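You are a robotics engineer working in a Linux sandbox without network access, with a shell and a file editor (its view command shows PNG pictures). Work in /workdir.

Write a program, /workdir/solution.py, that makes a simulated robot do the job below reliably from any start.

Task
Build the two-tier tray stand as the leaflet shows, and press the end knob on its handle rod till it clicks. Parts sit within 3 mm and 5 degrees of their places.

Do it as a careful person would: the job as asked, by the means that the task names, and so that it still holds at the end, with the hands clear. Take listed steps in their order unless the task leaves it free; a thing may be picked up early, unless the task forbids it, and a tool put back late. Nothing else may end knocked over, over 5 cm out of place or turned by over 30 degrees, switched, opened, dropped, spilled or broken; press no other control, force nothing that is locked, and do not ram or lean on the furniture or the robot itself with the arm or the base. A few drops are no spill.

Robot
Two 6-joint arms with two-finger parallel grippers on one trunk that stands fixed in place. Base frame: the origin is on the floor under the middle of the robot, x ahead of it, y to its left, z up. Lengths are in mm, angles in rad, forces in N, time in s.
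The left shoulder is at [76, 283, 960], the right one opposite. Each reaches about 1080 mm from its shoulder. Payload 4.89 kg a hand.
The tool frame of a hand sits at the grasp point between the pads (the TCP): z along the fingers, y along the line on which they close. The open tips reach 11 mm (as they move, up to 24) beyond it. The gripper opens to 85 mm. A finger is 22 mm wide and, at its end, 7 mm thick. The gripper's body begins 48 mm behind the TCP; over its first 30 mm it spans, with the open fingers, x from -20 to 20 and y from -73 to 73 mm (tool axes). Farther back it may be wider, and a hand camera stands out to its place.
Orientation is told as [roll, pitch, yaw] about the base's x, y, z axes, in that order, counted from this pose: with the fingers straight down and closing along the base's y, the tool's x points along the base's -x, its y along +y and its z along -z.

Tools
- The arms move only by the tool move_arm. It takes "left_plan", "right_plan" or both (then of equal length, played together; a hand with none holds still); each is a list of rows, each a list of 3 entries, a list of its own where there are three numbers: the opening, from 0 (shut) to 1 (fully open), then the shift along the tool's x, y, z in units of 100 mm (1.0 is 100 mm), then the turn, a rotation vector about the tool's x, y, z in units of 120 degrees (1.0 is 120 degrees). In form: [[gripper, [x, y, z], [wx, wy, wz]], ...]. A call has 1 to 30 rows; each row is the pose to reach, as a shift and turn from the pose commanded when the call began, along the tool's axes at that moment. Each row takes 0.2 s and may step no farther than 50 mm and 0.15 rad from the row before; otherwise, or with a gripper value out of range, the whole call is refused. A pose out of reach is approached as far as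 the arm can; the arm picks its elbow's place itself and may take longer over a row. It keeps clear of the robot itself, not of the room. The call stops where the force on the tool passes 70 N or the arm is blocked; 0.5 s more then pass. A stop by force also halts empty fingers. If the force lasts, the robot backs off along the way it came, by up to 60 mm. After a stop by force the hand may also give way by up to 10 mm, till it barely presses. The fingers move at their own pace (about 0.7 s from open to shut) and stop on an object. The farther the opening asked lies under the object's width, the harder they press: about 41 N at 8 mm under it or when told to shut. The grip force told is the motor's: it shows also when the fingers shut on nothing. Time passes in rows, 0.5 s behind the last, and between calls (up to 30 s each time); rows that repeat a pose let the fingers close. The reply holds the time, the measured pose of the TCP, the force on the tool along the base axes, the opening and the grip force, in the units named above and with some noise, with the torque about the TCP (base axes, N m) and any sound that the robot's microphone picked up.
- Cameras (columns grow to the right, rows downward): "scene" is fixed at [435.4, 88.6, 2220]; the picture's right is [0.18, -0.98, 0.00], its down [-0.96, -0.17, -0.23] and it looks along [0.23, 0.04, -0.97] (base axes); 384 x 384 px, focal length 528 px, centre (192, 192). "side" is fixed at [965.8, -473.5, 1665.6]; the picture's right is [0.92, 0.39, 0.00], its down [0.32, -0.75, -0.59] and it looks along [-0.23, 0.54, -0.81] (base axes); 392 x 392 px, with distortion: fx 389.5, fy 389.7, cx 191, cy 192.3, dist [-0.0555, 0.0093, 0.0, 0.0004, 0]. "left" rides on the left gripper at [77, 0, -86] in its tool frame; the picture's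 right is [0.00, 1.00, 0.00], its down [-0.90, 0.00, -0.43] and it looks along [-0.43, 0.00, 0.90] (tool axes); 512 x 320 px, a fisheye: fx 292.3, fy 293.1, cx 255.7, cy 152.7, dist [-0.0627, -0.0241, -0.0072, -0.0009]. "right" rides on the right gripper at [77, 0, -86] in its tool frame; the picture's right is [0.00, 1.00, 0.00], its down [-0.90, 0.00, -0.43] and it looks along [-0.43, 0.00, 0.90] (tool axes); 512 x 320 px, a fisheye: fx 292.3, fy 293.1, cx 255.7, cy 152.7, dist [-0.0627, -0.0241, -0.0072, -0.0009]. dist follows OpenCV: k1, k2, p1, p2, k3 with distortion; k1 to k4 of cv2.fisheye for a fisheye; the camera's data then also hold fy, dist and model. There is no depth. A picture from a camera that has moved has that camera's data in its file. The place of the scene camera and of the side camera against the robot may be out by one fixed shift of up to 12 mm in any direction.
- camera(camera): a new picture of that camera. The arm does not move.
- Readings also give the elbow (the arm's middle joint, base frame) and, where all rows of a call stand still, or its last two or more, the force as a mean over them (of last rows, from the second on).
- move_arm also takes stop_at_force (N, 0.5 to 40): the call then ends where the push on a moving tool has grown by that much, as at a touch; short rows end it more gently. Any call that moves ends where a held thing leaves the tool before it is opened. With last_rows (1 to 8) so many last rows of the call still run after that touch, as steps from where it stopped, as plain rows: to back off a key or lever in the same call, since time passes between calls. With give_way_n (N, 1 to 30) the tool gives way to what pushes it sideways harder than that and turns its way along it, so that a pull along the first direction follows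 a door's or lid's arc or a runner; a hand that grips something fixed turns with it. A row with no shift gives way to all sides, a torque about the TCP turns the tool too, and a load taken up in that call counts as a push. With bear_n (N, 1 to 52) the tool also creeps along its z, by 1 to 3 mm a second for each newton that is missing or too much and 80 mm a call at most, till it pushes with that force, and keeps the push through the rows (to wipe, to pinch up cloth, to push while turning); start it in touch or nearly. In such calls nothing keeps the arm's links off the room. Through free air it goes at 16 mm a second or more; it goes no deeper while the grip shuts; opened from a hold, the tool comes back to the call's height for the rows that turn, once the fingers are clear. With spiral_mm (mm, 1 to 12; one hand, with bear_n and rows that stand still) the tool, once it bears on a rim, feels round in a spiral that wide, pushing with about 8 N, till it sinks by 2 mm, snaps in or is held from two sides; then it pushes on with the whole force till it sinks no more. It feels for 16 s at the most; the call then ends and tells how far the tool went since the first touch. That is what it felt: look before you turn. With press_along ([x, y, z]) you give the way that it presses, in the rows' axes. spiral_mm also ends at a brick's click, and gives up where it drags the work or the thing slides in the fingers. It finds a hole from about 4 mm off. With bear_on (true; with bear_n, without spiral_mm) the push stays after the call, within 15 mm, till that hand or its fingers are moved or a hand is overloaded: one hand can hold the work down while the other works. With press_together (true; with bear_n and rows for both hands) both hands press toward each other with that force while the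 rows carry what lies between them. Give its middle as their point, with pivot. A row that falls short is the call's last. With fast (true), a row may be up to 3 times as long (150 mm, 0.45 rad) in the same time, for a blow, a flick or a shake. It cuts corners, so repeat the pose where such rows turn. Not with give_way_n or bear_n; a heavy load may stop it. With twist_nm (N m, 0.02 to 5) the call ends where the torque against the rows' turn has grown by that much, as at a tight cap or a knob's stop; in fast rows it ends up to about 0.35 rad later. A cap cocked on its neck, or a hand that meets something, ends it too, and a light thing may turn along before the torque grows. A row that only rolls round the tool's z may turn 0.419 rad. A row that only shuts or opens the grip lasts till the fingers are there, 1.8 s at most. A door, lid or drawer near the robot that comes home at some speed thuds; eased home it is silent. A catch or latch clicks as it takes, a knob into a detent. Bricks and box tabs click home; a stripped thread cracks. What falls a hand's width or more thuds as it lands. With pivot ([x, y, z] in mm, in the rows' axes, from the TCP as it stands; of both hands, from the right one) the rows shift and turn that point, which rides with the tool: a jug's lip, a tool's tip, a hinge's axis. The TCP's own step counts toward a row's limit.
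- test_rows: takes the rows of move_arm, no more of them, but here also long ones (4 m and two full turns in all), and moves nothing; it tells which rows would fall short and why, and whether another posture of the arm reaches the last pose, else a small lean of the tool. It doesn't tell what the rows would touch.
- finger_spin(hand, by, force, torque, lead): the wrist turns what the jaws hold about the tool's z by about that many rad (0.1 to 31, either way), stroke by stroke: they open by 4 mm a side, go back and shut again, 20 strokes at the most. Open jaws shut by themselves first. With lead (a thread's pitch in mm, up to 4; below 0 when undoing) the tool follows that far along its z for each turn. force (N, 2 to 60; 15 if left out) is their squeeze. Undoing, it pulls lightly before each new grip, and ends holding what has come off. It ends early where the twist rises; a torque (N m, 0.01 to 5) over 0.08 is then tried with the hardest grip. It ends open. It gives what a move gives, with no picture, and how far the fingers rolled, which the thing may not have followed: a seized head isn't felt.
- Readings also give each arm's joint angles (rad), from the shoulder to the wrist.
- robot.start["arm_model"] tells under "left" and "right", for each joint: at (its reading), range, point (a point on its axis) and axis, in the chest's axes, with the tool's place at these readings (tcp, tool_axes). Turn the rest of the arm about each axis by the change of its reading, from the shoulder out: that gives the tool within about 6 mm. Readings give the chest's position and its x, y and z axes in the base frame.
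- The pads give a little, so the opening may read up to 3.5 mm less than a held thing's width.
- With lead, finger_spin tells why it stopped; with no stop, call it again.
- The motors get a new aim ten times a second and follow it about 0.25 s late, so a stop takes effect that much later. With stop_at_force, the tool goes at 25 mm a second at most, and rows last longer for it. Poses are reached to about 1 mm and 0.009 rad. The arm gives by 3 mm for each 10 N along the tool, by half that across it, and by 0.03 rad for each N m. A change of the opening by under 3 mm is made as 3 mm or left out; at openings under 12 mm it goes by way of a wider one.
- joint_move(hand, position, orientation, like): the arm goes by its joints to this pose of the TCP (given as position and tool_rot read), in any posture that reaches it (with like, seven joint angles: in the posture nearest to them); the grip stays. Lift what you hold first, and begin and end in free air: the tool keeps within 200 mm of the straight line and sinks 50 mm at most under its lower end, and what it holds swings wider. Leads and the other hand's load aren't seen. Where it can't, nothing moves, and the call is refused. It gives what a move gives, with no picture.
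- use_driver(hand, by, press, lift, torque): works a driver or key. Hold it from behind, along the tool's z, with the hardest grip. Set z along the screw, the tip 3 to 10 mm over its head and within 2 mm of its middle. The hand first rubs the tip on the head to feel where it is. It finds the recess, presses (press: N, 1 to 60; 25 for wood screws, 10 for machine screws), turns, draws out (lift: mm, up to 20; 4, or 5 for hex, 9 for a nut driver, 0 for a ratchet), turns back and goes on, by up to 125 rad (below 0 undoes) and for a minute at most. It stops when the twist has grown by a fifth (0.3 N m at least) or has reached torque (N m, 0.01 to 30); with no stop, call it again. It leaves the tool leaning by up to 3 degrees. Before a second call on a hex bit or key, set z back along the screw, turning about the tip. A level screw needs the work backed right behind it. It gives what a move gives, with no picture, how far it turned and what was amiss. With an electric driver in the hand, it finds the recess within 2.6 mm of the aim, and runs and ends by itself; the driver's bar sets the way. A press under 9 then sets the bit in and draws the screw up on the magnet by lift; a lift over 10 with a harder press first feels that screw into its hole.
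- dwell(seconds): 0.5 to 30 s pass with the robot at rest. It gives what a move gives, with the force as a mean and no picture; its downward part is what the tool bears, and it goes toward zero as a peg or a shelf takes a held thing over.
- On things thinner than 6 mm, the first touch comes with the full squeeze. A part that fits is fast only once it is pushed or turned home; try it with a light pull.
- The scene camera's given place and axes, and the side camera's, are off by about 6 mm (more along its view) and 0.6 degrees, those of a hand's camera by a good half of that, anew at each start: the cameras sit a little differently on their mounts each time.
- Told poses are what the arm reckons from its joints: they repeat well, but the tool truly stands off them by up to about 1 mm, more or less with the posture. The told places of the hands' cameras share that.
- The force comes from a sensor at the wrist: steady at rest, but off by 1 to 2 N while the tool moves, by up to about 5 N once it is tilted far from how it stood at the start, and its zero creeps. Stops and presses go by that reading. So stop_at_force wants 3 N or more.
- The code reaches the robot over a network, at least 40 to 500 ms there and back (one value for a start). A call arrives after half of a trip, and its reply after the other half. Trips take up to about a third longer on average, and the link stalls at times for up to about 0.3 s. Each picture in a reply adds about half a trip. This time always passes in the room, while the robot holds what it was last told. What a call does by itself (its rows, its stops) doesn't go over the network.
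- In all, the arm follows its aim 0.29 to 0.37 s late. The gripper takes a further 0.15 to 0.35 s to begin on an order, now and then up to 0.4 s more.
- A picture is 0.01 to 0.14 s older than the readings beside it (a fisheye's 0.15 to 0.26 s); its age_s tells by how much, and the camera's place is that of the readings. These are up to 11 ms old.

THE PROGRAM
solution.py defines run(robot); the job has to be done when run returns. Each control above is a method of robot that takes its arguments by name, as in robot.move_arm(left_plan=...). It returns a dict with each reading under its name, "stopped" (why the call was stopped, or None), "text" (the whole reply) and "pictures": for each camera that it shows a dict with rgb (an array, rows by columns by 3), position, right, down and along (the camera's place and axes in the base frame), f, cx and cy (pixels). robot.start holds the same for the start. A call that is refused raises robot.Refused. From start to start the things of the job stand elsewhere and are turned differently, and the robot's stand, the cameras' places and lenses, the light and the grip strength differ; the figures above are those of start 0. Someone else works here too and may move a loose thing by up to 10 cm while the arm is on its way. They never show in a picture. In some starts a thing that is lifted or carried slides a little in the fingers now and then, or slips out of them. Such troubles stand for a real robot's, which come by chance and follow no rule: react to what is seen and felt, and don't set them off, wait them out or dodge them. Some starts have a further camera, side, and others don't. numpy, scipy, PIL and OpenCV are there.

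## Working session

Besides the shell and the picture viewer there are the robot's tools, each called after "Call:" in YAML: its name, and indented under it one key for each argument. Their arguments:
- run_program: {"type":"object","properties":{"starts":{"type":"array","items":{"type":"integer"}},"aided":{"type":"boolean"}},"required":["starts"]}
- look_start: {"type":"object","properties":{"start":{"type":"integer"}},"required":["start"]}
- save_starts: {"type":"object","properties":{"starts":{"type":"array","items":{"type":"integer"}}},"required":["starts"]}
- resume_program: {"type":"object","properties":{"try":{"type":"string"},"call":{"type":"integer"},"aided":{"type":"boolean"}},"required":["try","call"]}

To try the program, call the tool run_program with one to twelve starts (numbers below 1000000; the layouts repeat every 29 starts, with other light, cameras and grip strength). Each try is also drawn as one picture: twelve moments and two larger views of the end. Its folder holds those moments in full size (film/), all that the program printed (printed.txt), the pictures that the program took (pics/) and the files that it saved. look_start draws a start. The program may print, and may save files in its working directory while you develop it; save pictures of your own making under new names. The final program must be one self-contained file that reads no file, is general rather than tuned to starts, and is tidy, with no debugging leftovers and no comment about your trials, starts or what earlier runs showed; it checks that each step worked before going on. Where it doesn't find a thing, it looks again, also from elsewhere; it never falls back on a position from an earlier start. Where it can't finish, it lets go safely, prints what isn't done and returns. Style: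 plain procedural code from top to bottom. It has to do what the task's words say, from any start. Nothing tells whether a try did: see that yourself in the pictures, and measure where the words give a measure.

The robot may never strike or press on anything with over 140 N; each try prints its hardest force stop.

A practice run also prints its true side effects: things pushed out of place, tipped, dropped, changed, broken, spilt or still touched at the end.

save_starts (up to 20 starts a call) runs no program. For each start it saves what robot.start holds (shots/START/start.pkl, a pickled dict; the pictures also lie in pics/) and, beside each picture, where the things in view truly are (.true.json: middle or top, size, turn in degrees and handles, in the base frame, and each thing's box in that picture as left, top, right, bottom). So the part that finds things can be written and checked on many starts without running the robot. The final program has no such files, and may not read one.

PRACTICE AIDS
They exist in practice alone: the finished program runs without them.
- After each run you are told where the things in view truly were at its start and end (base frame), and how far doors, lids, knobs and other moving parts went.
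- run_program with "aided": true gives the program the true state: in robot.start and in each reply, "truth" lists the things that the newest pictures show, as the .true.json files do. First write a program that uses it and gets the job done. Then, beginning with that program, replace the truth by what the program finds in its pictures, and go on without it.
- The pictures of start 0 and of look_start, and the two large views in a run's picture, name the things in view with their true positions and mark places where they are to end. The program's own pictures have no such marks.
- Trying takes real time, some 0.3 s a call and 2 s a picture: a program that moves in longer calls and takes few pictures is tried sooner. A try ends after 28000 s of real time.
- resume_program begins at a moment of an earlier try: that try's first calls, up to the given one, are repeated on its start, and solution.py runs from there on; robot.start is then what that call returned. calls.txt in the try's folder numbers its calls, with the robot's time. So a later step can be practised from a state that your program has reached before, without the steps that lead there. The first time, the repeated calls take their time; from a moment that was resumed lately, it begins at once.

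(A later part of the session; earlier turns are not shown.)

```bash
cd /workdir && cat src/p4_world.py
```

```text
# ---------------------------------------------------------------- the stand so far

def level(T):
    """A tray's pose laid level, with x pointing away from the robot."""
    return pose(at(T)) @ turn(Z * wrap(heading(T[:3, 0]), np.pi))


def seat(name):
    return STATE["stand"] @ SEATS[name]


def placed(name):
    """Where a part of the stand was last seen."""
    return STATE["stand"] @ STATE["built"][name]


def built_parts():
    return [make_part(kind_of(name), placed(name), 1.0, 0.01) for name in STATE["built"]]


def free_seats(kind):
    return [seat(name) for name in SEATS if kind_of(name) == kind and name not in STATE["built"] and name != "wide"]


def on_its_way_in(part):
    """Whether the part stands in line with its seat."""
    misses = [inverse(T) @ part["T"] for T in free_seats(part["kind"])]
    return any(np.linalg.norm(miss[:2, 3]) < 8 and miss[2, 2] > 0.97 for miss in misses)


def gap_to(parts, points, radius=0.0):
    """How far balls round the points stay from the parts; less than nothing inside them."""
    gap = 1000.0
    for part in parts:
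        local = at(inverse(part["T"]), points)
        for box in MODELS[part["kind"]]["boxes"]:
            beyond = np.maximum(np.min(box, 0) - local, local - np.max(box, 0))
            gap = min(gap, (np.linalg.norm(np.maximum(beyond, 0), axis=1) + np.minimum(beyond.max(1), 0) - radius).min())
    return gap


def gap_to_stand(hand, T, width):
    """How far the hand, its camera and its wrist stay from what is built so far."""
    joints = arm_posture(hand, T)[0]
    links = np.vstack([np.linspace(a, b, 8) for a, b in zip(joints, joints[1:])])
    own = at(T, box_points(hand_boxes(width), 14))
    return gap_to(built_parts(), np.vstack([own, links, at(T @ STATE["camera"][hand])]),
                  np.r_[np.zeros(len(own)), np.full(len(links), 55), 32])


def watch(hand, spots):
    """The hand's pictures from spots given in the stand's frame: target, distance, bearing, tilt."""
    stand, poses, views = STATE["stand"], [], []
    for target, distance, bearing, tilt in spots:
        for further in range(0, 200, 15):
            T = viewpoint(hand, at(stand, target), distance + further, heading(stand[:3, 0]) + bearing, tilt)
            if gap_to_stand(hand, T, 85) > 25:
                break
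        poses.append(T)
    for T in sorted(poses, key=lambda T: np.linalg.norm(at(T) - at(tool(hand)))):
        start = STATE["aim"][hand]
        ways = [[start @ shift(z=-back), T @ shift(z=-back), T] for back in (0, 40, 80, 120)]
        ways.append([aloft(hand, S, STATE["table"] + 320) for S in (start, T)] + [T])
        way = next((way for way in ways if min(gap_to_stand(hand, S, 85) for S in path(hand, *way[:2], 30)) > 20), ways[-1])
        STATE["grip"][hand] = 85
        views.append(look_from(hand, *([T] if way is ways[0] else way)))
    return views


def measure(views, loose=None):
    """Fit the stand and one part that is not yet in it to the views; note where the stand's parts are."""
    MODELS["stand"] = stand_model(STATE["built"])
    trials = []
    for doubt in (1.0, 3.5):
        stand = make_part("stand", at_height(level(STATE["stand"]), STATE["table"]), (1.5 * doubt, 1.5 * doubt, 1.0),
                          (0.002, 0.002, 0.008 * doubt))
        others = [dict(loose, sigma=loose["sigma"] * doubt)] if loose else []
        fit([stand, *others], views, slack=(0.7, 0.003), screens=[p for p in built_parts() if p["kind"] == "rod"])
        note("  measured", at(stand["T"]), heading(stand["T"][:3, 0]) * 100, [(p["score"], p["seen"]) for p in [stand, *others]])  # DBG
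        if all(convincing(p, 0.1 * (p["kind"] == "knob")) for p in [stand, *others]):
            trials.append([stand, *others])
            if stand["score"] > 0.7:
                break
    if not trials:
        raise Trouble("the parts are not where they should be")
    stand, *others = max(trials, key=lambda parts: sum(p["score"] for p in parts))
    STATE["stand"] = stand["T"]
    parts = {}
    for name in STATE["built"]:
        spread, twist = {"wide": (0.05, 1e-4), "upright": ((0.3, 0.3, 0.2), (0.006, 0.002, 0.01)),
                         "narrow": ((0.6, 0.6, 0.2), 0.003), "rod": ((0.6, 2.0, 0.4), 0.003)}[kind_of(name)]
        T = placed(name) if name == "rod" else seat(name)
        parts[name] = make_part(kind_of(name), T, spread, twist, None if name == "rod" else at(T))
    fit([*parts.values(), *others], views, slack=(0.7, 0.003), reaches=(2.0, 1.5, 1.2), search=False)
    STATE["built"] = {name: inverse(stand["T"]) @ part["T"] for name, part in parts.items()}
    note("    parts", {n: (p["score"], int(p["seen"]), at(inverse(seat(n)) @ p["T"], 200 * Z * (p["kind"] == "upright")) - 200 * Z * (p["kind"] == "upright")) for n, p in parts.items()})  # DBG
    return others[0] if loose else None


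def check_seat(name, views):
    """Count the part as built once the views show it at its seat."""
    part = measure(views, make_part(kind_of(name), seat(name), 1.2, 0.01))
    centre = MODELS[part["kind"]]["middle"]
    miss = inverse(seat(name)) @ part["T"]
    note("seated", name, at(miss, centre) - centre, turn_of(miss))  # DBG
    tolerance = 4.5 if MODELS[part["kind"]]["barrels"] else 2.8
    if np.linalg.norm(at(miss, centre) - centre) > tolerance or np.linalg.norm(turn_of(miss)[:2]) > 0.07:
        raise Trouble(f"the {name} does not sit in its place")
    STATE["built"][name] = inverse(STATE["stand"]) @ part["T"]
    del STATE["leads"][part["kind"]][:1]


# ---------------------------------------------------------------- the table and the loose parts on it

FLAT, ON_SIDE, UPSIDE_DOWN = turn(X * np.pi / 2), turn(Y * np.pi / 2), turn(Y * np.pi)
LAID_OUT = {"upright": shift(z=21) @ FLAT, "rod": shift(z=24) @ ON_SIDE}       # on their rests
RESTING = {"wide": [np.eye(4)], "narrow": [np.eye(4), shift(z=60) @ ON_SIDE, shift(z=TRAY_HEIGHT) @ UPSIDE_DOWN],
           "upright": [shift(z=5) @ FLAT, shift(z=23) @ ON_SIDE], "rod": [shift(z=5.85) @ turn(Y * (np.pi / 2 - 0.025))],
           "knob": [np.eye(4), shift(z=13) @ ON_SIDE, shift(z=KNOB) @ UPSIDE_DOWN]}


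def stands_free(part, known, sunk=4):
    """Whether the part keeps out of the table and the known parts."""
    points = middle(part)[None] if MODELS[part["kind"]]["barrels"] else body(part["kind"], part["T"])
    return gap_to(known, points) > -2.5 and points[:, 2].min() > STATE["table"] - sunk


def find(kind, views, known=()):
    """Places where the views show something like this part as the kit is laid out, the most convincing first."""
    found = []
    for match, T in candidates(views, kind, shift(z=STATE["table"]) @ LAID_OUT.get(kind, np.eye(4)), 4, known):
        height = 0.5 if kind == "knob" else 2
        part = make_part(kind, T, (5, 5, 1.5 * height), (0.004, 0.004, 0.03))
        fit([part], views, slack=(1.0, 0.003), screens=known)
        note("  candidate", kind, middle(part), match, part["score"], part["seen"])  # DBG
        if stands_free(part, known, 15):
            found.append(dict(part, merit=match + part["score"], sigma=np.array([3, 3, height, 0.006, 0.006, 0.02])))
    return sorted(found, key=lambda part: -part["merit"])


def look_again(part, views):
    """The lying part as the views show it, or None where it is no longer there."""
    again = dict(part, guess=part["T"])
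    fit([again], views, screens=built_parts())
    note("  again", part["kind"], middle(again), again["score"], again["seen"])  # DBG
    return again if convincing(again) else None


def look_down(hand, target, distance, bearing, tilt):
    """A picture of a place from high up."""
    T = viewpoint(hand, target, distance, bearing, tilt)
    STATE["grip"][hand] = 85
    return look_from(hand, aloft(hand, STATE["aim"][hand], T[2, 3] - 40), T)


def sweep(hand):
    """Pictures of the hand's half of the table."""
    spots = ((720, 120, 0.1), (870, 270, 0.25), (720, 390, 0.1))
    return [look_down(hand, (x, 70 + y * SIDE[hand], STATE["table"]), 440, 0.0, tilt) for x, y, tilt in spots]


def survey():
    """Fresh pictures of the whole table, taken by the empty hands; these end parked."""
    STATE["views"], STATE["close_views"] = [], []
    for hand in SIDE:
        park(OTHER[hand])
        if hand not in STATE["held"]:
            STATE["views"] += sweep(hand)
            park(hand)


def onlooker(place):
    """The empty hand that is better placed to look at a place; the other makes way."""
    hand = OTHER[next(iter(STATE["held"]))] if STATE["held"] else "left" if place[1] > 0 else "right"
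    park(OTHER[hand])
    return hand


def look_closely(place):
    """Pictures of a place from above and from two sides, the steepest first."""
    hand = onlooker(place)
    target, ahead = at(inverse(STATE["stand"]), place), heading(place - shoulder(hand)) - heading(STATE["stand"][:3, 0])
    views = watch(hand, [(target, 340, ahead, 0.1), (target, 300, ahead + 0.8, 0.6), (target, 300, ahead - 0.8, 0.6)])
    STATE["close_views"] += views
    return sorted(views, key=lambda view: view["T"][2, 2])


def strewn(kind, T, place, count):
    """Poses like T all round a place, turned any way about the vertical."""
    centre = at(T, MODELS[kind]["middle"])
    steps = RANDOM.uniform(-1, 1, (count, 6)) * (160, 160, 0, 0, 0, np.pi) + np.r_[(place - centre)[:2], 0, 0, 0, 0]
    return scattered(T, centre, steps)


def bore_shows(knob, views):
    """Above nothing where the views show the knob's bored end dark in its middle, and its other end not."""
    total = 0.0
    for view in views:
        for height, sign in ((0, 1), (KNOB, -1)):
            points = at(knob["T"], np.vstack([height * Z, ring_points(height * Z, 8.5, X, X)[:, :3]]))
            facing, pixels = sign * unit(points[0] - at(view["T"])) @ knob["T"][:3, 2], project(view, points)
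            if facing > 0.25 and in_picture(view, pixels[0]) and not hidden(view, points[:1], built_parts())[0]:
                red = read_pixels(view["rgb"][..., 0], pixels[None])[0]
                total += sign * facing * (0.72 - red[0] / np.median(red[1:]))
    return total


def knob_in(views, place):
    """The best fit of a knob near a place: on an end, on its side or leaning, with its bore where the views show it."""
    knobs, axes = [], [Z] + [turn(Z * angle)[:3, 0] for angle in np.arange(6) * np.pi / 6]
    if gap_to(built_parts(), place[None]) < 22:
        axes += [turn(Z * angle)[:3, 0] + 0.8 * Z for angle in np.arange(8) * np.pi / 4]
    for axis in axes:
        twist = (0.15, 0.15, 0.2) if 0 < axis[2] < 1 else (0.03, 0.03, 0.2)
        knob = make_part("knob", pose(place) @ swing(Z, axis) @ shift(z=-KNOB / 2), 4, twist)
        fit([knob], views, screens=built_parts())
        T = knob["T"] @ RESTING["knob"][2] if bore_shows(knob, views) < 0 else knob["T"]
        knobs.append(make_part("knob", T, 2, np.minimum(twist, 0.1)))
        fit(knobs[-1:], views, search=False, screens=built_parts())
        note("  tried knob", middle(knobs[-1]), T[:3, 2], knobs[-1]["score"], knobs[-1]["seen"], bore_shows(knobs[-1], views))  # DBG
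    return max(knobs, key=lambda knob: knob["score"])


def lying_near(kind, place, views):
    """The part that the views show lying nearest to a place, however it lies, or None."""
    known = built_parts()
    found = [knob_in(views, place)] if kind == "knob" else []
    if not found or found[0]["score"] < 0.72:
        for T in RESTING[kind]:
            poses = strewn(kind, shift(z=STATE["table"] + 12 * (kind in LAID_OUT)) @ T, place, 300000 // len(RESTING[kind]))
            fits = best_fits(kind, poses, views, known)
            found += [knob_in(views, middle(part)) for part in fits[:2]] if kind == "knob" else fits
            if max(part["score"] for part in found) > 0.9:
                break
    if kind == "knob" and max(part["score"] for part in found) < 0.72:
        found += [knob_in(views, middle(part)) for part in find(kind, views, known)]
    found = [part for part in found if convincing(part, -0.07 * (kind == "knob")) and stands_free(part, known)]
    if not found:
        return None
    nearest = min(found, key=lambda part: np.linalg.norm(middle(part) - place) / 400 - part["score"])
    return max((part for part in found if np.linalg.norm(middle(part) - middle(nearest)) < 20), key=evidence)


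def search_round(lead):
    """The part round the place where it was last seen, caught in the stand or else below, or None."""
    kind, place = lead["kind"], middle(lead)
    if place[2] > STATE["table"] + 70:
        poses = [lead["T"]] + [T @ shift(z=z) for T in free_seats(kind) for z in range(0, 300, 5)]
        for part in filter(convincing, best_fits(kind, np.array(poses), look_closely(place), built_parts())):
            if on_its_way_in(part) or (kind != "knob" and stands_free(part, built_parts())):
                return part
    place[2] = STATE["table"] + 13
    part = lying_near(kind, place, look_closely(place))
    if part and kind == "knob" and np.linalg.norm(middle(part) - place) > 50:
        part = knob_in(look_closely(middle(part)), middle(part))
        return part if convincing(part, -0.07) else None
    return part


def locate(kind):
    """A loose part of this kind: follow up the leads to it, then those of a new look over the table."""
    leads = STATE["leads"][kind]
    for afresh in (False, True):
        if afresh:
            survey()
            leads[:] = find(kind, STATE["views"], built_parts())[:3] + [make_part(kind, STATE["stand"], 3, 0.02)]
        while leads:
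            part = leads[0] if convincing(leads[0]) and kind != "knob" else search_round(leads[0])
            if part:
                note("located", kind, middle(part), part["T"][:3, 2], part["T"][:3, 0], part["score"])  # DBG
                leads[0] = part
                return part
            del leads[0]
    raise Trouble(f"no {kind} is to be seen")


def cells_of(points):
    return np.clip(np.round((points[..., :2] - GRID[0, 0]) / CELL), 0, np.array(GRID.shape[:2]) - 1).astype(int)


def room_map(own):
    """For each grid cell, the distance to the nearest thing on the table other than the part own."""
    free, in_sight = np.zeros((2,) + GRID.shape[:2], bool)
    for view in STATE["views"] + STATE["close_views"]:
        seen, known = top_map(view, view["table"], STATE["table"] + 1, [own])
        free |= seen > 0.5
        in_sight |= known
    outside = np.ones(GRID.shape[:2], np.uint8)
    for box in MODELS[own["kind"]]["boxes"]:
        cv2.fillConvexPoly(outside, cv2.convexHull(cells_of(at(own["T"], box_points([box])))[:, ::-1].astype(np.int32)), 0)
    beside = cv2.distanceTransform(outside, cv2.DIST_L2, 3) * CELL
    free |= (beside < 9) | ((beside < 30) & ~in_sight)
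    free = cv2.morphologyEx(free.astype(np.uint8), cv2.MORPH_CLOSE, np.ones((3, 3), np.uint8))
    return cv2.distanceTransform(free, cv2.DIST_L2, 5) * CELL


def room_at(room, points):
    return room[tuple(np.moveaxis(cells_of(points), -1, 0))].min(initial=1000)


# ---------------------------------------------------------------- getting one's bearings

def find_wall(views):
    """The wall stands just beyond the table's left edge."""
    green = sum(top_map(view, view["table"], STATE["table"])[0] > 0.5 for view in views) > 0
    green = cv2.morphologyEx(green.astype(np.uint8), cv2.MORPH_OPEN, np.ones((7, 7), np.uint8))
    _, labels, sizes, _ = cv2.connectedComponentsWithStats(green)
    table = labels == 1 + sizes[1:, cv2.CC_STAT_AREA].argmax()
    return np.percentile([GRID[0, row, 1].max() for row in table if row.any()], 60) + WALL_GAP


def sight_wide_tray(hand, views):
    """The wide tray in the hand's views, or else in new ones of the places where the scene camera shows the like."""
    trays = list(filter(convincing, find("wide", views)))
    if not trays:
        for lead in find("wide", [look("scene")])[:2]:
            trays += filter(convincing, find("wide", [look_down(hand, middle(lead), 440, 0.0, 0.15)]))
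    if not trays:
        raise Trouble("the wide tray is not to be seen")
    return max(trays, key=lambda tray: tray["score"])


def calibrate(hand, tray):
    """Find how the hand's camera really sits, from pictures of the wide tray taken from several sides."""
    ahead = heading(middle(tray) - shoulder(hand))
    views, outlines = [], []
    corners = box_points(MODELS["wide"]["boxes"][1:3])
    for bearing, tilt, roll in ((0.0, 0.3, 1.2), (0.6, 0.75, 0.0), (-0.6, 0.75, 0.0), (0.0, 0.3, -1.2)):
        views.append(look_from(hand, viewpoint(hand, middle(tray), 300, ahead + bearing, tilt, roll)))
        alone = make_part("wide", tray["T"], 6, 0.012)
        fit([alone], views[-1:])
        note("calib", hand, alone["score"], at(alone["T"]), turn_of(alone["T"]))  # DBG
        if not convincing(alone):
            raise Trouble("the wide tray is not where it was seen")
        outlines.append(project(views[-1], at(alone["T"], corners)))
    flat = pose(at(tray["T"])) @ turn(Z * heading(tray["T"][:3, 0]))

    def poses(s):
        return pose(s[:3]) @ turn(s[3:6] / 500), flat @ pose(s[6:9]) @ turn(Z * s[9] / 500)

    def misfit(s):
        mount, T = poses(s)
        pixels = [project(dict(view, T=view["T"] @ mount), at(T, corners)) for view in views]
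        return np.r_[np.ravel(np.subtract(pixels, outlines)), s[:6] / 4]

    mount, T = poses(least_squares(misfit, np.zeros(10), loss="soft_l1").x)
    for reaches_px in ((3.0, 2.0, 1.5), (2.0, 1.5, 1.2)):
        tray = make_part("wide", level(T), 4, (1e-4, 1e-4, 0.02))
        mount = mount @ refine([tray], [dict(view, T=view["T"] @ mount) for view in views], slack=(0.4, 0.001),
                               mount_slack=(3.0, 0.007), reaches=reaches_px)
        T = tray["T"]
    note("mount", hand, at(mount), turn_of(mount), tray["score"], at(tray["T"]), turn_of(tray["T"]))  # DBG
    if tray["score"] < 0.75:
        raise Trouble("the pictures of the wide tray do not agree")
    return tray, views, mount


def get_bearings():
    """Calibrate both hand cameras, measure the table and see where the parts lie."""
    views, heights = [], []
    for hand in SIDE:
        park(hand)
    for hand in SIDE:
        own = sweep(hand)
        tray, close, mount = calibrate(hand, sight_wide_tray(hand, own))
        STATE["mount"][hand] = STATE["mount"][hand] @ mount
        views.append([dict(view, T=view["T"] @ mount) for view in own + close])
        heights.append(tray["T"][2, 3])
        park(hand)
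    STATE.update(views=views[0][:3] + views[1][:3], close_views=views[0][3:] + views[1][3:],
                 table=np.mean(heights), stand=level(tray["T"]))
    STATE["wall"] = find_wall(views[0][:3])
    note("wall", STATE["wall"])  # DBG
    STATE["leads"] = {kind: find(kind, STATE["views"], [tray])[:2] for kind in RESTING if kind != "wide"}
    STATE["leads"]["wide"] = [tray]
```

```bash
cd /workdir && cat src/p5_handling.py
```

```text
# ---------------------------------------------------------------- grasps

BY_FACES = tool_pose((-8, 0, 120), X - Z, Y)   # the tool in the frame of the upright that it holds by its faces


def make_grasp(cost, T, thickness):
    return dict(cost=cost, T=T, thickness=thickness)


def wall_grasps(tray):
    """From above on the middle of a long wall, the nearer to the robot the better."""
    grasps = []
    for side in (-1, 1):
        for camera in (-1, 1):
            T = tray["T"] @ tool_pose((side * (TRAY_SIDE[tray["kind"]] - TRAY_WALL / 2), 0, TRAY_HEIGHT - 1), -Z, camera * X)
            grasps.append(make_grasp(at(T, (40, 0, 0))[0] / 100, T, TRAY_WALL))
    return grasps


def by_edges(station, camera=-1):
    """The tool across an upright's edges, so far from its lower end, with the camera toward its foot (-1) or its top (1)."""
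    thickness = 46 if FOOT < station < SHOULDER else 30
    return make_grasp(0, tool_pose((0, 4.3 - finger_reach(thickness), station), Y, camera * X), thickness)


def edge_grasps(upright, stations, cameras):
    face_up = upright["T"] @ turn(Z * np.pi * (upright["T"][2, 1] > 0))
    grasps = [by_edges(station, camera) for station in stations for camera in cameras]
    return [make_grasp(0.2 * i, face_up @ grasp["T"], grasp["thickness"]) for i, grasp in enumerate(grasps)]


def face_grasps(upright):
    return [make_grasp(0, upright["T"] @ turn(Z * angle) @ BY_FACES, 10) for angle in (0, np.pi)]


def spun(T, tool_in_part, pointing):
    """The pose T turned about its own z so that the tool that holds it points most nearly a given way."""
    local = at(inverse(pose(axes=T[:3, :3])), pointing)
    return T @ turn(Z * (heading(local) - heading(tool_in_part[:3, 2])))


def rod_grasps(rod, station, thickness):
    """Across the rod, from above or leaning to a side, with the finger tips clear of the table."""
    grasps = []
    for lean in (0.0, -0.25, 0.25, -0.5, 0.5):
        above_table = at(rod["T"], station * Z)[2] - STATE["table"] - 1.5
        for camera in (1, -1):
            T = tool_pose((min(8.7, above_table - 21 * abs(lean)) - finger_reach(thickness), 0, station), X, -camera * Y)
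            grasps.append(make_grasp(abs(lean) + (camera < 0), spun(rod["T"], T, -Z) @ turn(Z * lean) @ T, thickness))
    return grasps


def knob_grasps(knob):
    """Across the knob, so that its bore stays free."""
    grasps = []
    for slant in (0.68, 0.5, 0.9, 1.2, np.pi / 2):
        pointing = np.array([np.sin(slant), 0, -np.cos(slant)])
        tip = np.array([10 * np.sin(slant), 0, 3 + 11 * np.sin(slant)])
        T = tool_pose(tip - finger_reach(26) * pointing, pointing, -Y)
        for angle in np.arange(24) * np.pi / 12:
            grasp = spun(knob["T"], T, -Z) @ turn(Z * angle) @ T
            awkward = 0.2 * abs(wrap(heading(grasp[:3, 0]) - np.pi / 2)) + 3 * max(0, -grasp[0, 2])
            grasps.append(make_grasp(2 * abs(slant - 0.68) + awkward, grasp, 26))
    return grasps


def pinches(part):
    """Where the fingers can close on a part: place, way of closing, thickness, depth of the tips below it, cost."""
    kind, up = part["kind"], part["T"][2, :3]
    if kind == "knob":
        ways = [turn(Z * angle)[:3, 0] @ part["T"][:3, :3] for angle in np.arange(12) * np.pi / 12]
        return [(KNOB / 2 * Z, way, 26, 10.5, 3 * abs(way[2])) for way in ways]
    if kind == "rod":
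        spots = ((SHAFT + 12, 26, 11, 0), (200, 11.7, 5.2, 0.2), (120, 11.7, 5.2, 1), (40, 11.7, 5.2, 3))
        return [(z * Z, unit(np.cross(Z, up)), *rest) for z, *rest in spots]
    if kind == "upright":
        return [(z * Z, way, thickness, 4.3, abs(z - 100) / 60) for z in (105, 80, 50, 140, 170, 205, 15)
                for way, thickness in ((X, 46 if FOOT < z < SHOULDER else 30), (Y, 10))]
    if up[2] < -0.5:
        return [((0, s * (TRAY_END + 13), 18), X, 50, 12, 0) for s in (-1, 1)]
    wall, found = TRAY_SIDE[kind] - TRAY_WALL / 2, []
    for s in (-1, 1):
        found += [((s * wall, y, 22), X, TRAY_WALL, 11, abs(y) / 20) for y in (0, -45, 45, -90, 90)]
        found += [((s * wall, y, 18), Z, TRAY_HEIGHT, 13, abs(y) / 20) for y in (0, -45, 45, -90, 90)]
        found += [((0, s * (TRAY_END + 4.75), 22), Y, 27.5, 11, 3)]
    return found


def rests(kind, tool_in_part):
    """The poses in which a hand that holds the part so can set it down, each with its rank.

    A narrow tray that cannot go flat is set on a lower edge, from where it sinks flat.
    """
    poses = [np.eye(4), turn(Y * 0.6) @ shift(x=-60)] if kind == "narrow" else RESTING[kind][:2]
    poses = [(rank, T @ turn(Z * angle)) for rank, T in enumerate(poses) for angle in (0, np.pi)]
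    if MODELS[kind]["barrels"]:
        poses = [(rank, spun(T, tool_in_part, -Z)) for rank, T in poses[::2]]
    return [(rank, T) for rank, T in poses if (T @ tool_in_part)[2, 2] < -0.45]


def any_grasps(part):
    """Grasps that serve to lay the part down elsewhere: from above, or leant over in the plane of the pads."""
    grasps = []
    for place, way, thickness, depth, cost in pinches(part):
        closing = part["T"][:3, :3] @ way
        for camera in (-1, 1) if abs(closing[2]) < 0.6 else ():
            for lean in (0.0, 0.3, -0.3, 0.6, -0.6, 0.9, -0.9):
                beyond = (depth - 11 * abs(np.sin(lean))) / np.cos(lean)
                T = tool_pose(at(part["T"], place), closing[2] * closing - Z, camera * closing) @ turn(Y * lean)
                T = T @ shift(z=beyond - finger_reach(thickness))
                rank = min((rank for rank, _ in rests(part["kind"], inverse(part["T"]) @ T)), default=5)
                grasps.append(make_grasp(cost + 4 * abs(lean) + 4 * rank, T, thickness))
    return grasps


def raised(T, height):
    """The tool pose drawn back upward in the plane of its pads."""
    return pose(height * unit(Z - T[2, 1] * T[:3, 1])) @ T


def best_grasp(part, wanted, room):
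    """Out of the grasps wanted[hand](part), the best that its arm reaches and that keeps clear of things, or None."""
    best, least = None, 50.0
    on_table = body(part["kind"], part["T"])[:, 2].min() < STATE["table"] + 3
    grasps = [dict(grasp, hand=hand, width=grasp["thickness"] + slack, cost=grasp["cost"] + (16 - slack) / 8)
              for hand in wanted for grasp in wanted[hand](part) for slack in (16, 7)]
    for grasp in sorted(grasps, key=lambda grasp: grasp["cost"]):
        hand, width = grasp["hand"], grasp["width"]
        too_low = max(0, STATE["table"] + 0.5 - at(grasp["T"], box_points(hand_boxes(grasp["thickness"])))[:, 2].min())
        T, cost = raised(grasp["T"], too_low), grasp["cost"] + too_low / 2
        if cost < least and T[2, 2] < -0.55 and too_low < 5 and reaches(hand, T, raised(T, 100)):
            points = at(T, box_points(hand_boxes(width), 7))
            gap = min(gap_to_stand(hand, raised(T, height), width) for height in (5, 50, 100, 170))
            cost += max(0, 30 - gap) / 10 + 100 * (gap < 3)
            own = min(gap_to([part], points + at(raised(T, height)) - at(T)) for height in (0, 30, 60))
            cost += 100 * (own < 0 and part["kind"] != "knob")
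            cost += on_table * max(0, 13 - room_at(room, points[points[:, 2] < STATE["table"] + 40])) / 4
            cost += 100 * any(np.abs(T - S).max() < 4 and np.abs(T - S)[:3, :3].max() < 0.3 and width >= tried
                              for S, tried in STATE["blocked"])
            if cost < least:
                best, least = dict(grasp, T=T), cost
    note("  grasp", least, best and [best["hand"], at(best["T"]), best["T"][:3, 2], best["T"][:3, 0], best["width"]])  # DBG
    return best


def grip(lead, grasp):
    """Go to a lying part, keep it in sight on the way, and close the fingers on it. Returns whether they hold it."""
    hand, thickness, on_part = grasp["hand"], grasp["thickness"], inverse(lead["T"]) @ grasp["T"]
    park(OTHER[hand])
    STATE["grip"][hand] = 70
    travel(hand, raised(grasp["T"], 110), STATE["table"] + (300 if len(STATE["built"]) > 1 else 150), rest=1)
    views = [look(hand)]
    part = look_again(lead, views)
    if part:
        STATE["grip"][hand] = grasp["width"]
        views.append(look_from(hand, raised(part["T"] @ on_part, 45)))
        part = look_again(part, views[1:]) and look_again(part, views)
    if not part:
        note("MOVED?")  # DBG
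        lead["score"] = 0
        move(hand, raised(grasp["T"], 110))
        return False
    T = part["T"] @ on_part
    move(hand, raised(T, 30), pace=15)
    if not try_move(hand, T, pace=5, stop_at_force=8) or np.linalg.norm(at(tool(hand)) - at(T)) < 3:
        set_grip(hand, 0)
        note("gripped", part["kind"], opening(hand), force(hand), at(inverse(T) @ tool(hand)))  # DBG
        if -4.5 < opening(hand) - thickness < 2 or (part["kind"] == "knob" and 19 < opening(hand) < 32):
            STATE["held"][hand] = (part["kind"], inverse(tool(hand)) @ part["T"])
            return True
        set_grip(hand, grasp["width"])
    note("BLOCKED", at(tool(hand)) - at(T))  # DBG
    STATE["blocked"].append((T, grasp["width"]))
    lead["score"] = 0
    move(hand, raised(T, 110), pace=15)
    return False


def make_way(knob, room):
    """Slide the stand to the left by its lug, as far as it takes to get at a knob that it shuts in."""
    stand = STATE["stand"]
    T = stand @ tool_pose((0, 146, 26), (0, -0.57, -0.82), X)
    for distance in (60, 120, 180, 240):
        STATE["stand"] = further = stand @ shift(y=distance)
        lane = at(stand, box_points([((-85, 165, 0), (85, 145 + distance, 0))], 10))
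        helps = (room_at(room, lane) > 3 and gap_to(built_parts(), middle(knob)[None]) > 30
                 and reaches("left", T, further @ inverse(stand) @ T) and best_grasp(knob, dict.fromkeys(SIDE, any_grasps), room))
        STATE["stand"] = stand
        if helps:
            break
    else:
        return False
    note("make way", distance)  # DBG
    STATE["grip"]["left"] = 64
    travel("left", T @ shift(z=-90), STATE["table"] + 300)
    move("left", T, pace=5, stop_at_force=8)
    set_grip("left", 0)
    move("left", further @ inverse(stand) @ T, pace=6, rest=1)
    STATE["stand"] = further
    let_go("left", 64, 90)
    park("left")
    measure(look_closely(at(further, 150 * Z)))
    return True


def fetch(kind, wanted):
    """Close a hand on a loose part by one of the grasps wanted; where none will do, first lay the part down better."""
    for _ in range(6):
        part = locate(kind)
        room = room_map(part)
        grasp = best_grasp(part, wanted, room)
        STATE["makeshift"] = grasp is None
        if STATE["makeshift"]:
            survey()
            room = room_map(part)
            grasp = best_grasp(part, dict.fromkeys(SIDE, any_grasps), room)
        if grasp is None:
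            if not (kind == "knob" and make_way(part, room)):
                del STATE["leads"][kind][0]
                break
        elif grip(part, grasp):
            if not STATE["makeshift"]:
                return grasp["hand"]
            if kind == "narrow" and part["T"][2, 2] < -0.5:
                turn_over(grasp["hand"], room, wanted)
            else:
                lift(grasp["hand"], 50)
                put_down(grasp["hand"], room, wanted)
    raise Trouble(f"the hands cannot get at the {kind}")


# ---------------------------------------------------------------- holding, carrying and putting down

def note_hold(hand, part):
    note("  in hand", hand, part["kind"], "change", at(inverse(tool(hand)) @ part["T"] @ inverse(STATE["held"][hand][1])),  # DBG
         turn_of(inverse(tool(hand)) @ part["T"] @ inverse(STATE["held"][hand][1])), part["score"], part["seen"])  # DBG
    STATE["held"][hand] = (part["kind"], inverse(tool(hand)) @ part["T"])


def check_hold(hand, views):
    """See in pictures how the part lies in the fingers; it may have slid and turned between the pads."""
    kind, in_hand = STATE["held"][hand]
    part = held_part(hand, 1.0, 0.01)
    fit([part], views, screens=built_parts())
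    if part["score"] < (0.46 if MODELS[kind]["barrels"] else 0.8):
        note("  hold unclear", part["score"], part["seen"])  # DBG
        slid = [held_part(hand, 5.0, 0.1)]
        fit(slid, views, screens=built_parts())
        slides = RANDOM.normal(size=(60000, 6)) * (1, 0, 1, 0, 0.009, 0) * RANDOM.uniform(5, 70, (60000, 1))
        slid += best_fits(kind, tool(hand) @ scattered(in_hand, np.zeros(3), slides), views, built_parts(), rounds=())
        slid = [other for other in slid if convincing(other, 0.05) and other["score"] > part["score"] + 0.08
                and gap_to([other], at(tool(hand), [(0, 0, 5), (0, 0, 15)])) < 12]
        part = max(slid, key=evidence, default=part)
    if part["score"] > 0.4:
        note_hold(hand, part)
    elif not STATE["makeshift"]:
        raise Trouble(f"the {kind} is not in the {hand} hand as it should be")


def for_part(hand, T):
    """The tool pose that puts the held part at T."""
    return T @ inverse(STATE["held"][hand][1])


def push(hand, way, distance, pace, limit):
    """Move straight on until the force grows by the limit. Returns how far the tool went."""
    start = at(tool(hand))
    stopped = try_move(hand, pose(distance * way) @ STATE["aim"][hand], pace=pace, stop_at_force=limit)
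    note("  push", hand, distance, "went", at(tool(hand)) - start, force(hand), stopped)  # DBG
    return (at(tool(hand)) - start) @ way


def withdraw(hand):
    """Draw the held part out of the stand the way that it goes in."""
    part = held_part(hand)
    way = part["T"][:3, 2]
    distance = next((d for d in range(0, 340, 10) if gap_to(built_parts(), body(part["kind"], pose(d * way) @ part["T"])) > 14), 0)
    if distance:
        push(hand, way, distance, 4, 15)


def lift(hand, height):
    """Take up the part that has been gripped, and see how it lies in the fingers."""
    if on_its_way_in(held_part(hand)):
        withdraw(hand)
    else:
        move(hand, shift(z=height) @ STATE["aim"][hand], pace=15, rest=1)
    check_hold(hand, [look(hand)])


def room_to_carry(hand, T):
    """How far the hand at T and its load stay from the stand and from what lies on the table."""
    kind, in_hand = STATE["held"][hand]
    load = body(kind, T @ in_hand)
    lowest = min(load[:, 2].min(), at(T, box_points(hand_boxes(opening(hand))))[:, 2].min())
    clutter = STATE["table"] + (15 if "rod" in STATE["built"] else 30)
    return min(gap_to(built_parts(), load), gap_to_stand(hand, T, opening(hand)), lowest - clutter)


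def carry(hand, target):
    """Take the held part to a pose by the lowest way that is clear: straight across, or round the stand's front."""
    start, end = STATE["aim"][hand], for_part(hand, target)
    round_the_front = [shift(x=min(0, STATE["stand"][0, 3] - 170 - T[0, 3])) @ T for T in (start, end)]
    for z in start[2, 3] + np.r_[0:40:8, 40:330:25]:
        for via in ([], round_the_front):
            way = [at_height(T, z) for T in (start, *via, end)]
            poses = [S for a, b in zip(way, way[1:]) for S in path(hand, a, b, 30)]
            if all(reaches(hand, S) and room_to_carry(hand, S) > min(15, room_to_carry(hand, end) - 1) for S in poses):
                if all(room_to_carry(hand, S) > 8 for S in path(hand, way[-1], end, 30)[:-1] if S[2, 3] > z):
                    note("  carry at", z, len(via))  # DBG
                    return move(hand, *way, end, pace=30, rest=1)
    raise Trouble(f"there is no clear way for the {hand} hand")


def carry_aside(hand):
    """Hold the part low over the hand's own side of the table."""
    part, now = held_part(hand), at(STATE["aim"][hand])
    drop = body(part["kind"], part["T"])[:, 2].min() - STATE["table"] - 70
    for x, y in ((720, 380), (720, 320), (780, 320), (660, 320)):
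        step = shift(x - now[0], 70 + y * SIDE[hand] - now[1], max(-drop, STATE["table"] + 110 - now[2]))
        if reaches(hand, step @ STATE["aim"][hand]):
            if np.linalg.norm(at(step)) > 20:
                carry(hand, step @ part["T"])
            return


def let_go(hand, width, back):
    if hand in STATE["held"]:
        note_loose(hand)
    set_grip(hand, width)
    clear = STATE["aim"][hand] @ shift(z=-back)
    if try_move(hand, clear, pace=15) not in (None, "fell short"):
        move(hand, clear, pace=15)


def free_place(hand, in_part, room, wanted):
    """Where a hand that holds its part so can lay it down; with wanted, so that one of those grasps gets it again."""
    part, fingers, sites = held_part(hand), box_points(hand_boxes(opening(hand) + 16)[3:], 10), []
    kind = part["kind"]
    for rank, lying in rests(kind, in_part):
        lying = shift(*-at(lying, MODELS[kind]["middle"])[:2], STATE["table"]) @ lying
        points = np.vstack([body(kind, lying), at(lying @ in_part, fingers)])
        if points[:, 2].min() > STATE["table"] - 7:
            low = points[points[:, 2] < STATE["table"] + (80 if kind == "narrow" else 40)]
            for spin in (turn(Z * angle) for angle in np.arange(12) * np.pi / 6):
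                for place in GRID[::8, ::8].reshape(-1, 2):
                    near = min(np.linalg.norm(place - shoulder(other)[:2]) for other in wanted or [hand]) < 880
                    gap = near * room_at(room, place[None]) and room_at(room, at(spin, low)[:, :2] + place)
                    if gap > 8:
                        T = shift(*place) @ spin @ lying
                        cost = np.linalg.norm(place - middle(part)[:2]) / 100 + max(0, 40 - gap) / 8 + 2 * rank
                        sites.append((cost + np.linalg.norm(turn_of(T @ in_part @ inverse(tool(hand)))) / 2, T))
    for _, T in sorted(sites, key=lambda site: site[0]):
        if reaches(hand, T @ in_part, shift(z=150) @ T @ in_part) and gap_to_stand(hand, T @ in_part, opening(hand)) > 16:
            if gap_to(built_parts(), body(kind, T)) > 18 and (not wanted or best_grasp(make_part(kind, T, 1, 1), wanted, room)):
                note("put down", kind, at(T, MODELS[kind]["middle"]), T[:3, 2])  # DBG
                return T
    raise Trouble(f"there is no free place for the {kind}")


def put_down(hand, room, wanted=None):
    T = free_place(hand, inverse(STATE["held"][hand][1]), room, wanted)
    carry(hand, shift(z=55) @ T)
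    with contextlib.suppress(Trouble):
        check_hold(hand, [look(hand)])
    move(hand, for_part(hand, shift(z=25) @ T), pace=15)
    push(hand, -Z, 26, 2, 4)
    let_go(hand, min(85, opening(hand) + 16), 60)
    park(hand)


def turn_over(hand, room, wanted):
    """Let a tray that is held upside down by a lug swing round in a light grip, and lower it right side up."""
    in_part = inverse(STATE["held"][hand][1])
    end = np.sign(in_part[1, 3])
    lug, far_edge = np.array([0, end * (TRAY_END + 13), TRAY_HEIGHT / 2]), -end * 143.5 * Y

    def swung(T, angle, pivot):
        return moved(T, np.r_[0, 0, 0, end * angle, 0, 0], pivot)

    set_grip(hand, 46.5)
    move(hand, shift(z=300) @ STATE["aim"][hand], pace=10, rest=2)
    set_grip(hand, 0)
    STATE["held"][hand] = ("narrow", inverse(swung(in_part, 1.3, lug)))
    check_hold(hand, [look(hand)])
    in_part = inverse(STATE["held"][hand][1])
    slope = 2.5 - np.arccos(in_part[2, 2])
    T = free_place(hand, swung(in_part, slope, lug), room, wanted)
    arc = [T @ swung(swung(in_part, slope - angle, lug), angle, far_edge) for angle in np.linspace(slope, 0, 10)]
    carry(hand, shift(z=50) @ arc[0] @ inverse(in_part))
    move(hand, *(shift(z=2) @ S for S in arc), pace=8)
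    STATE["held"][hand] = ("narrow", inverse(tool(hand)) @ T)
    let_go(hand, 66, 60)
    park(hand)


def measure_held(hand, spots):
    views = watch(OTHER[hand], spots) + [look(hand)]
    with contextlib.suppress(Trouble):
        part = measure(views, held_part(hand, 1.5, 0.02))
        if part["score"] > 0.78 or MODELS[part["kind"]]["barrels"]:
            return note_hold(hand, part)
    check_hold(hand, views)
    note_hold(hand, measure(views, held_part(hand, 1.5, 0.02)))


def line_up(hand, spots, goal):
    """Bring the part in the hand to goal(), judged by pictures of it and the stand together."""
    for _ in range(4):
        measure_held(hand, spots)
        now, target = held_part(hand)["T"], goal()
        note("  line up", at(target) - at(now), turn_of(target @ inverse(now)))  # DBG
        if np.linalg.norm(at(target) - at(now)) > 40:
            raise Trouble("the part is far off its way")
        settle(hand, for_part(hand, target), at(target))
        note("  settled", at(target) - at(held_part(hand)["T"]), turn_of(target @ inverse(held_part(hand)["T"])))  # DBG
        if np.linalg.norm(at(target) - at(now)) < 3 and np.linalg.norm(turn_of(target @ inverse(now))) < 0.03:
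            return
    raise Trouble("the part does not line up")
```

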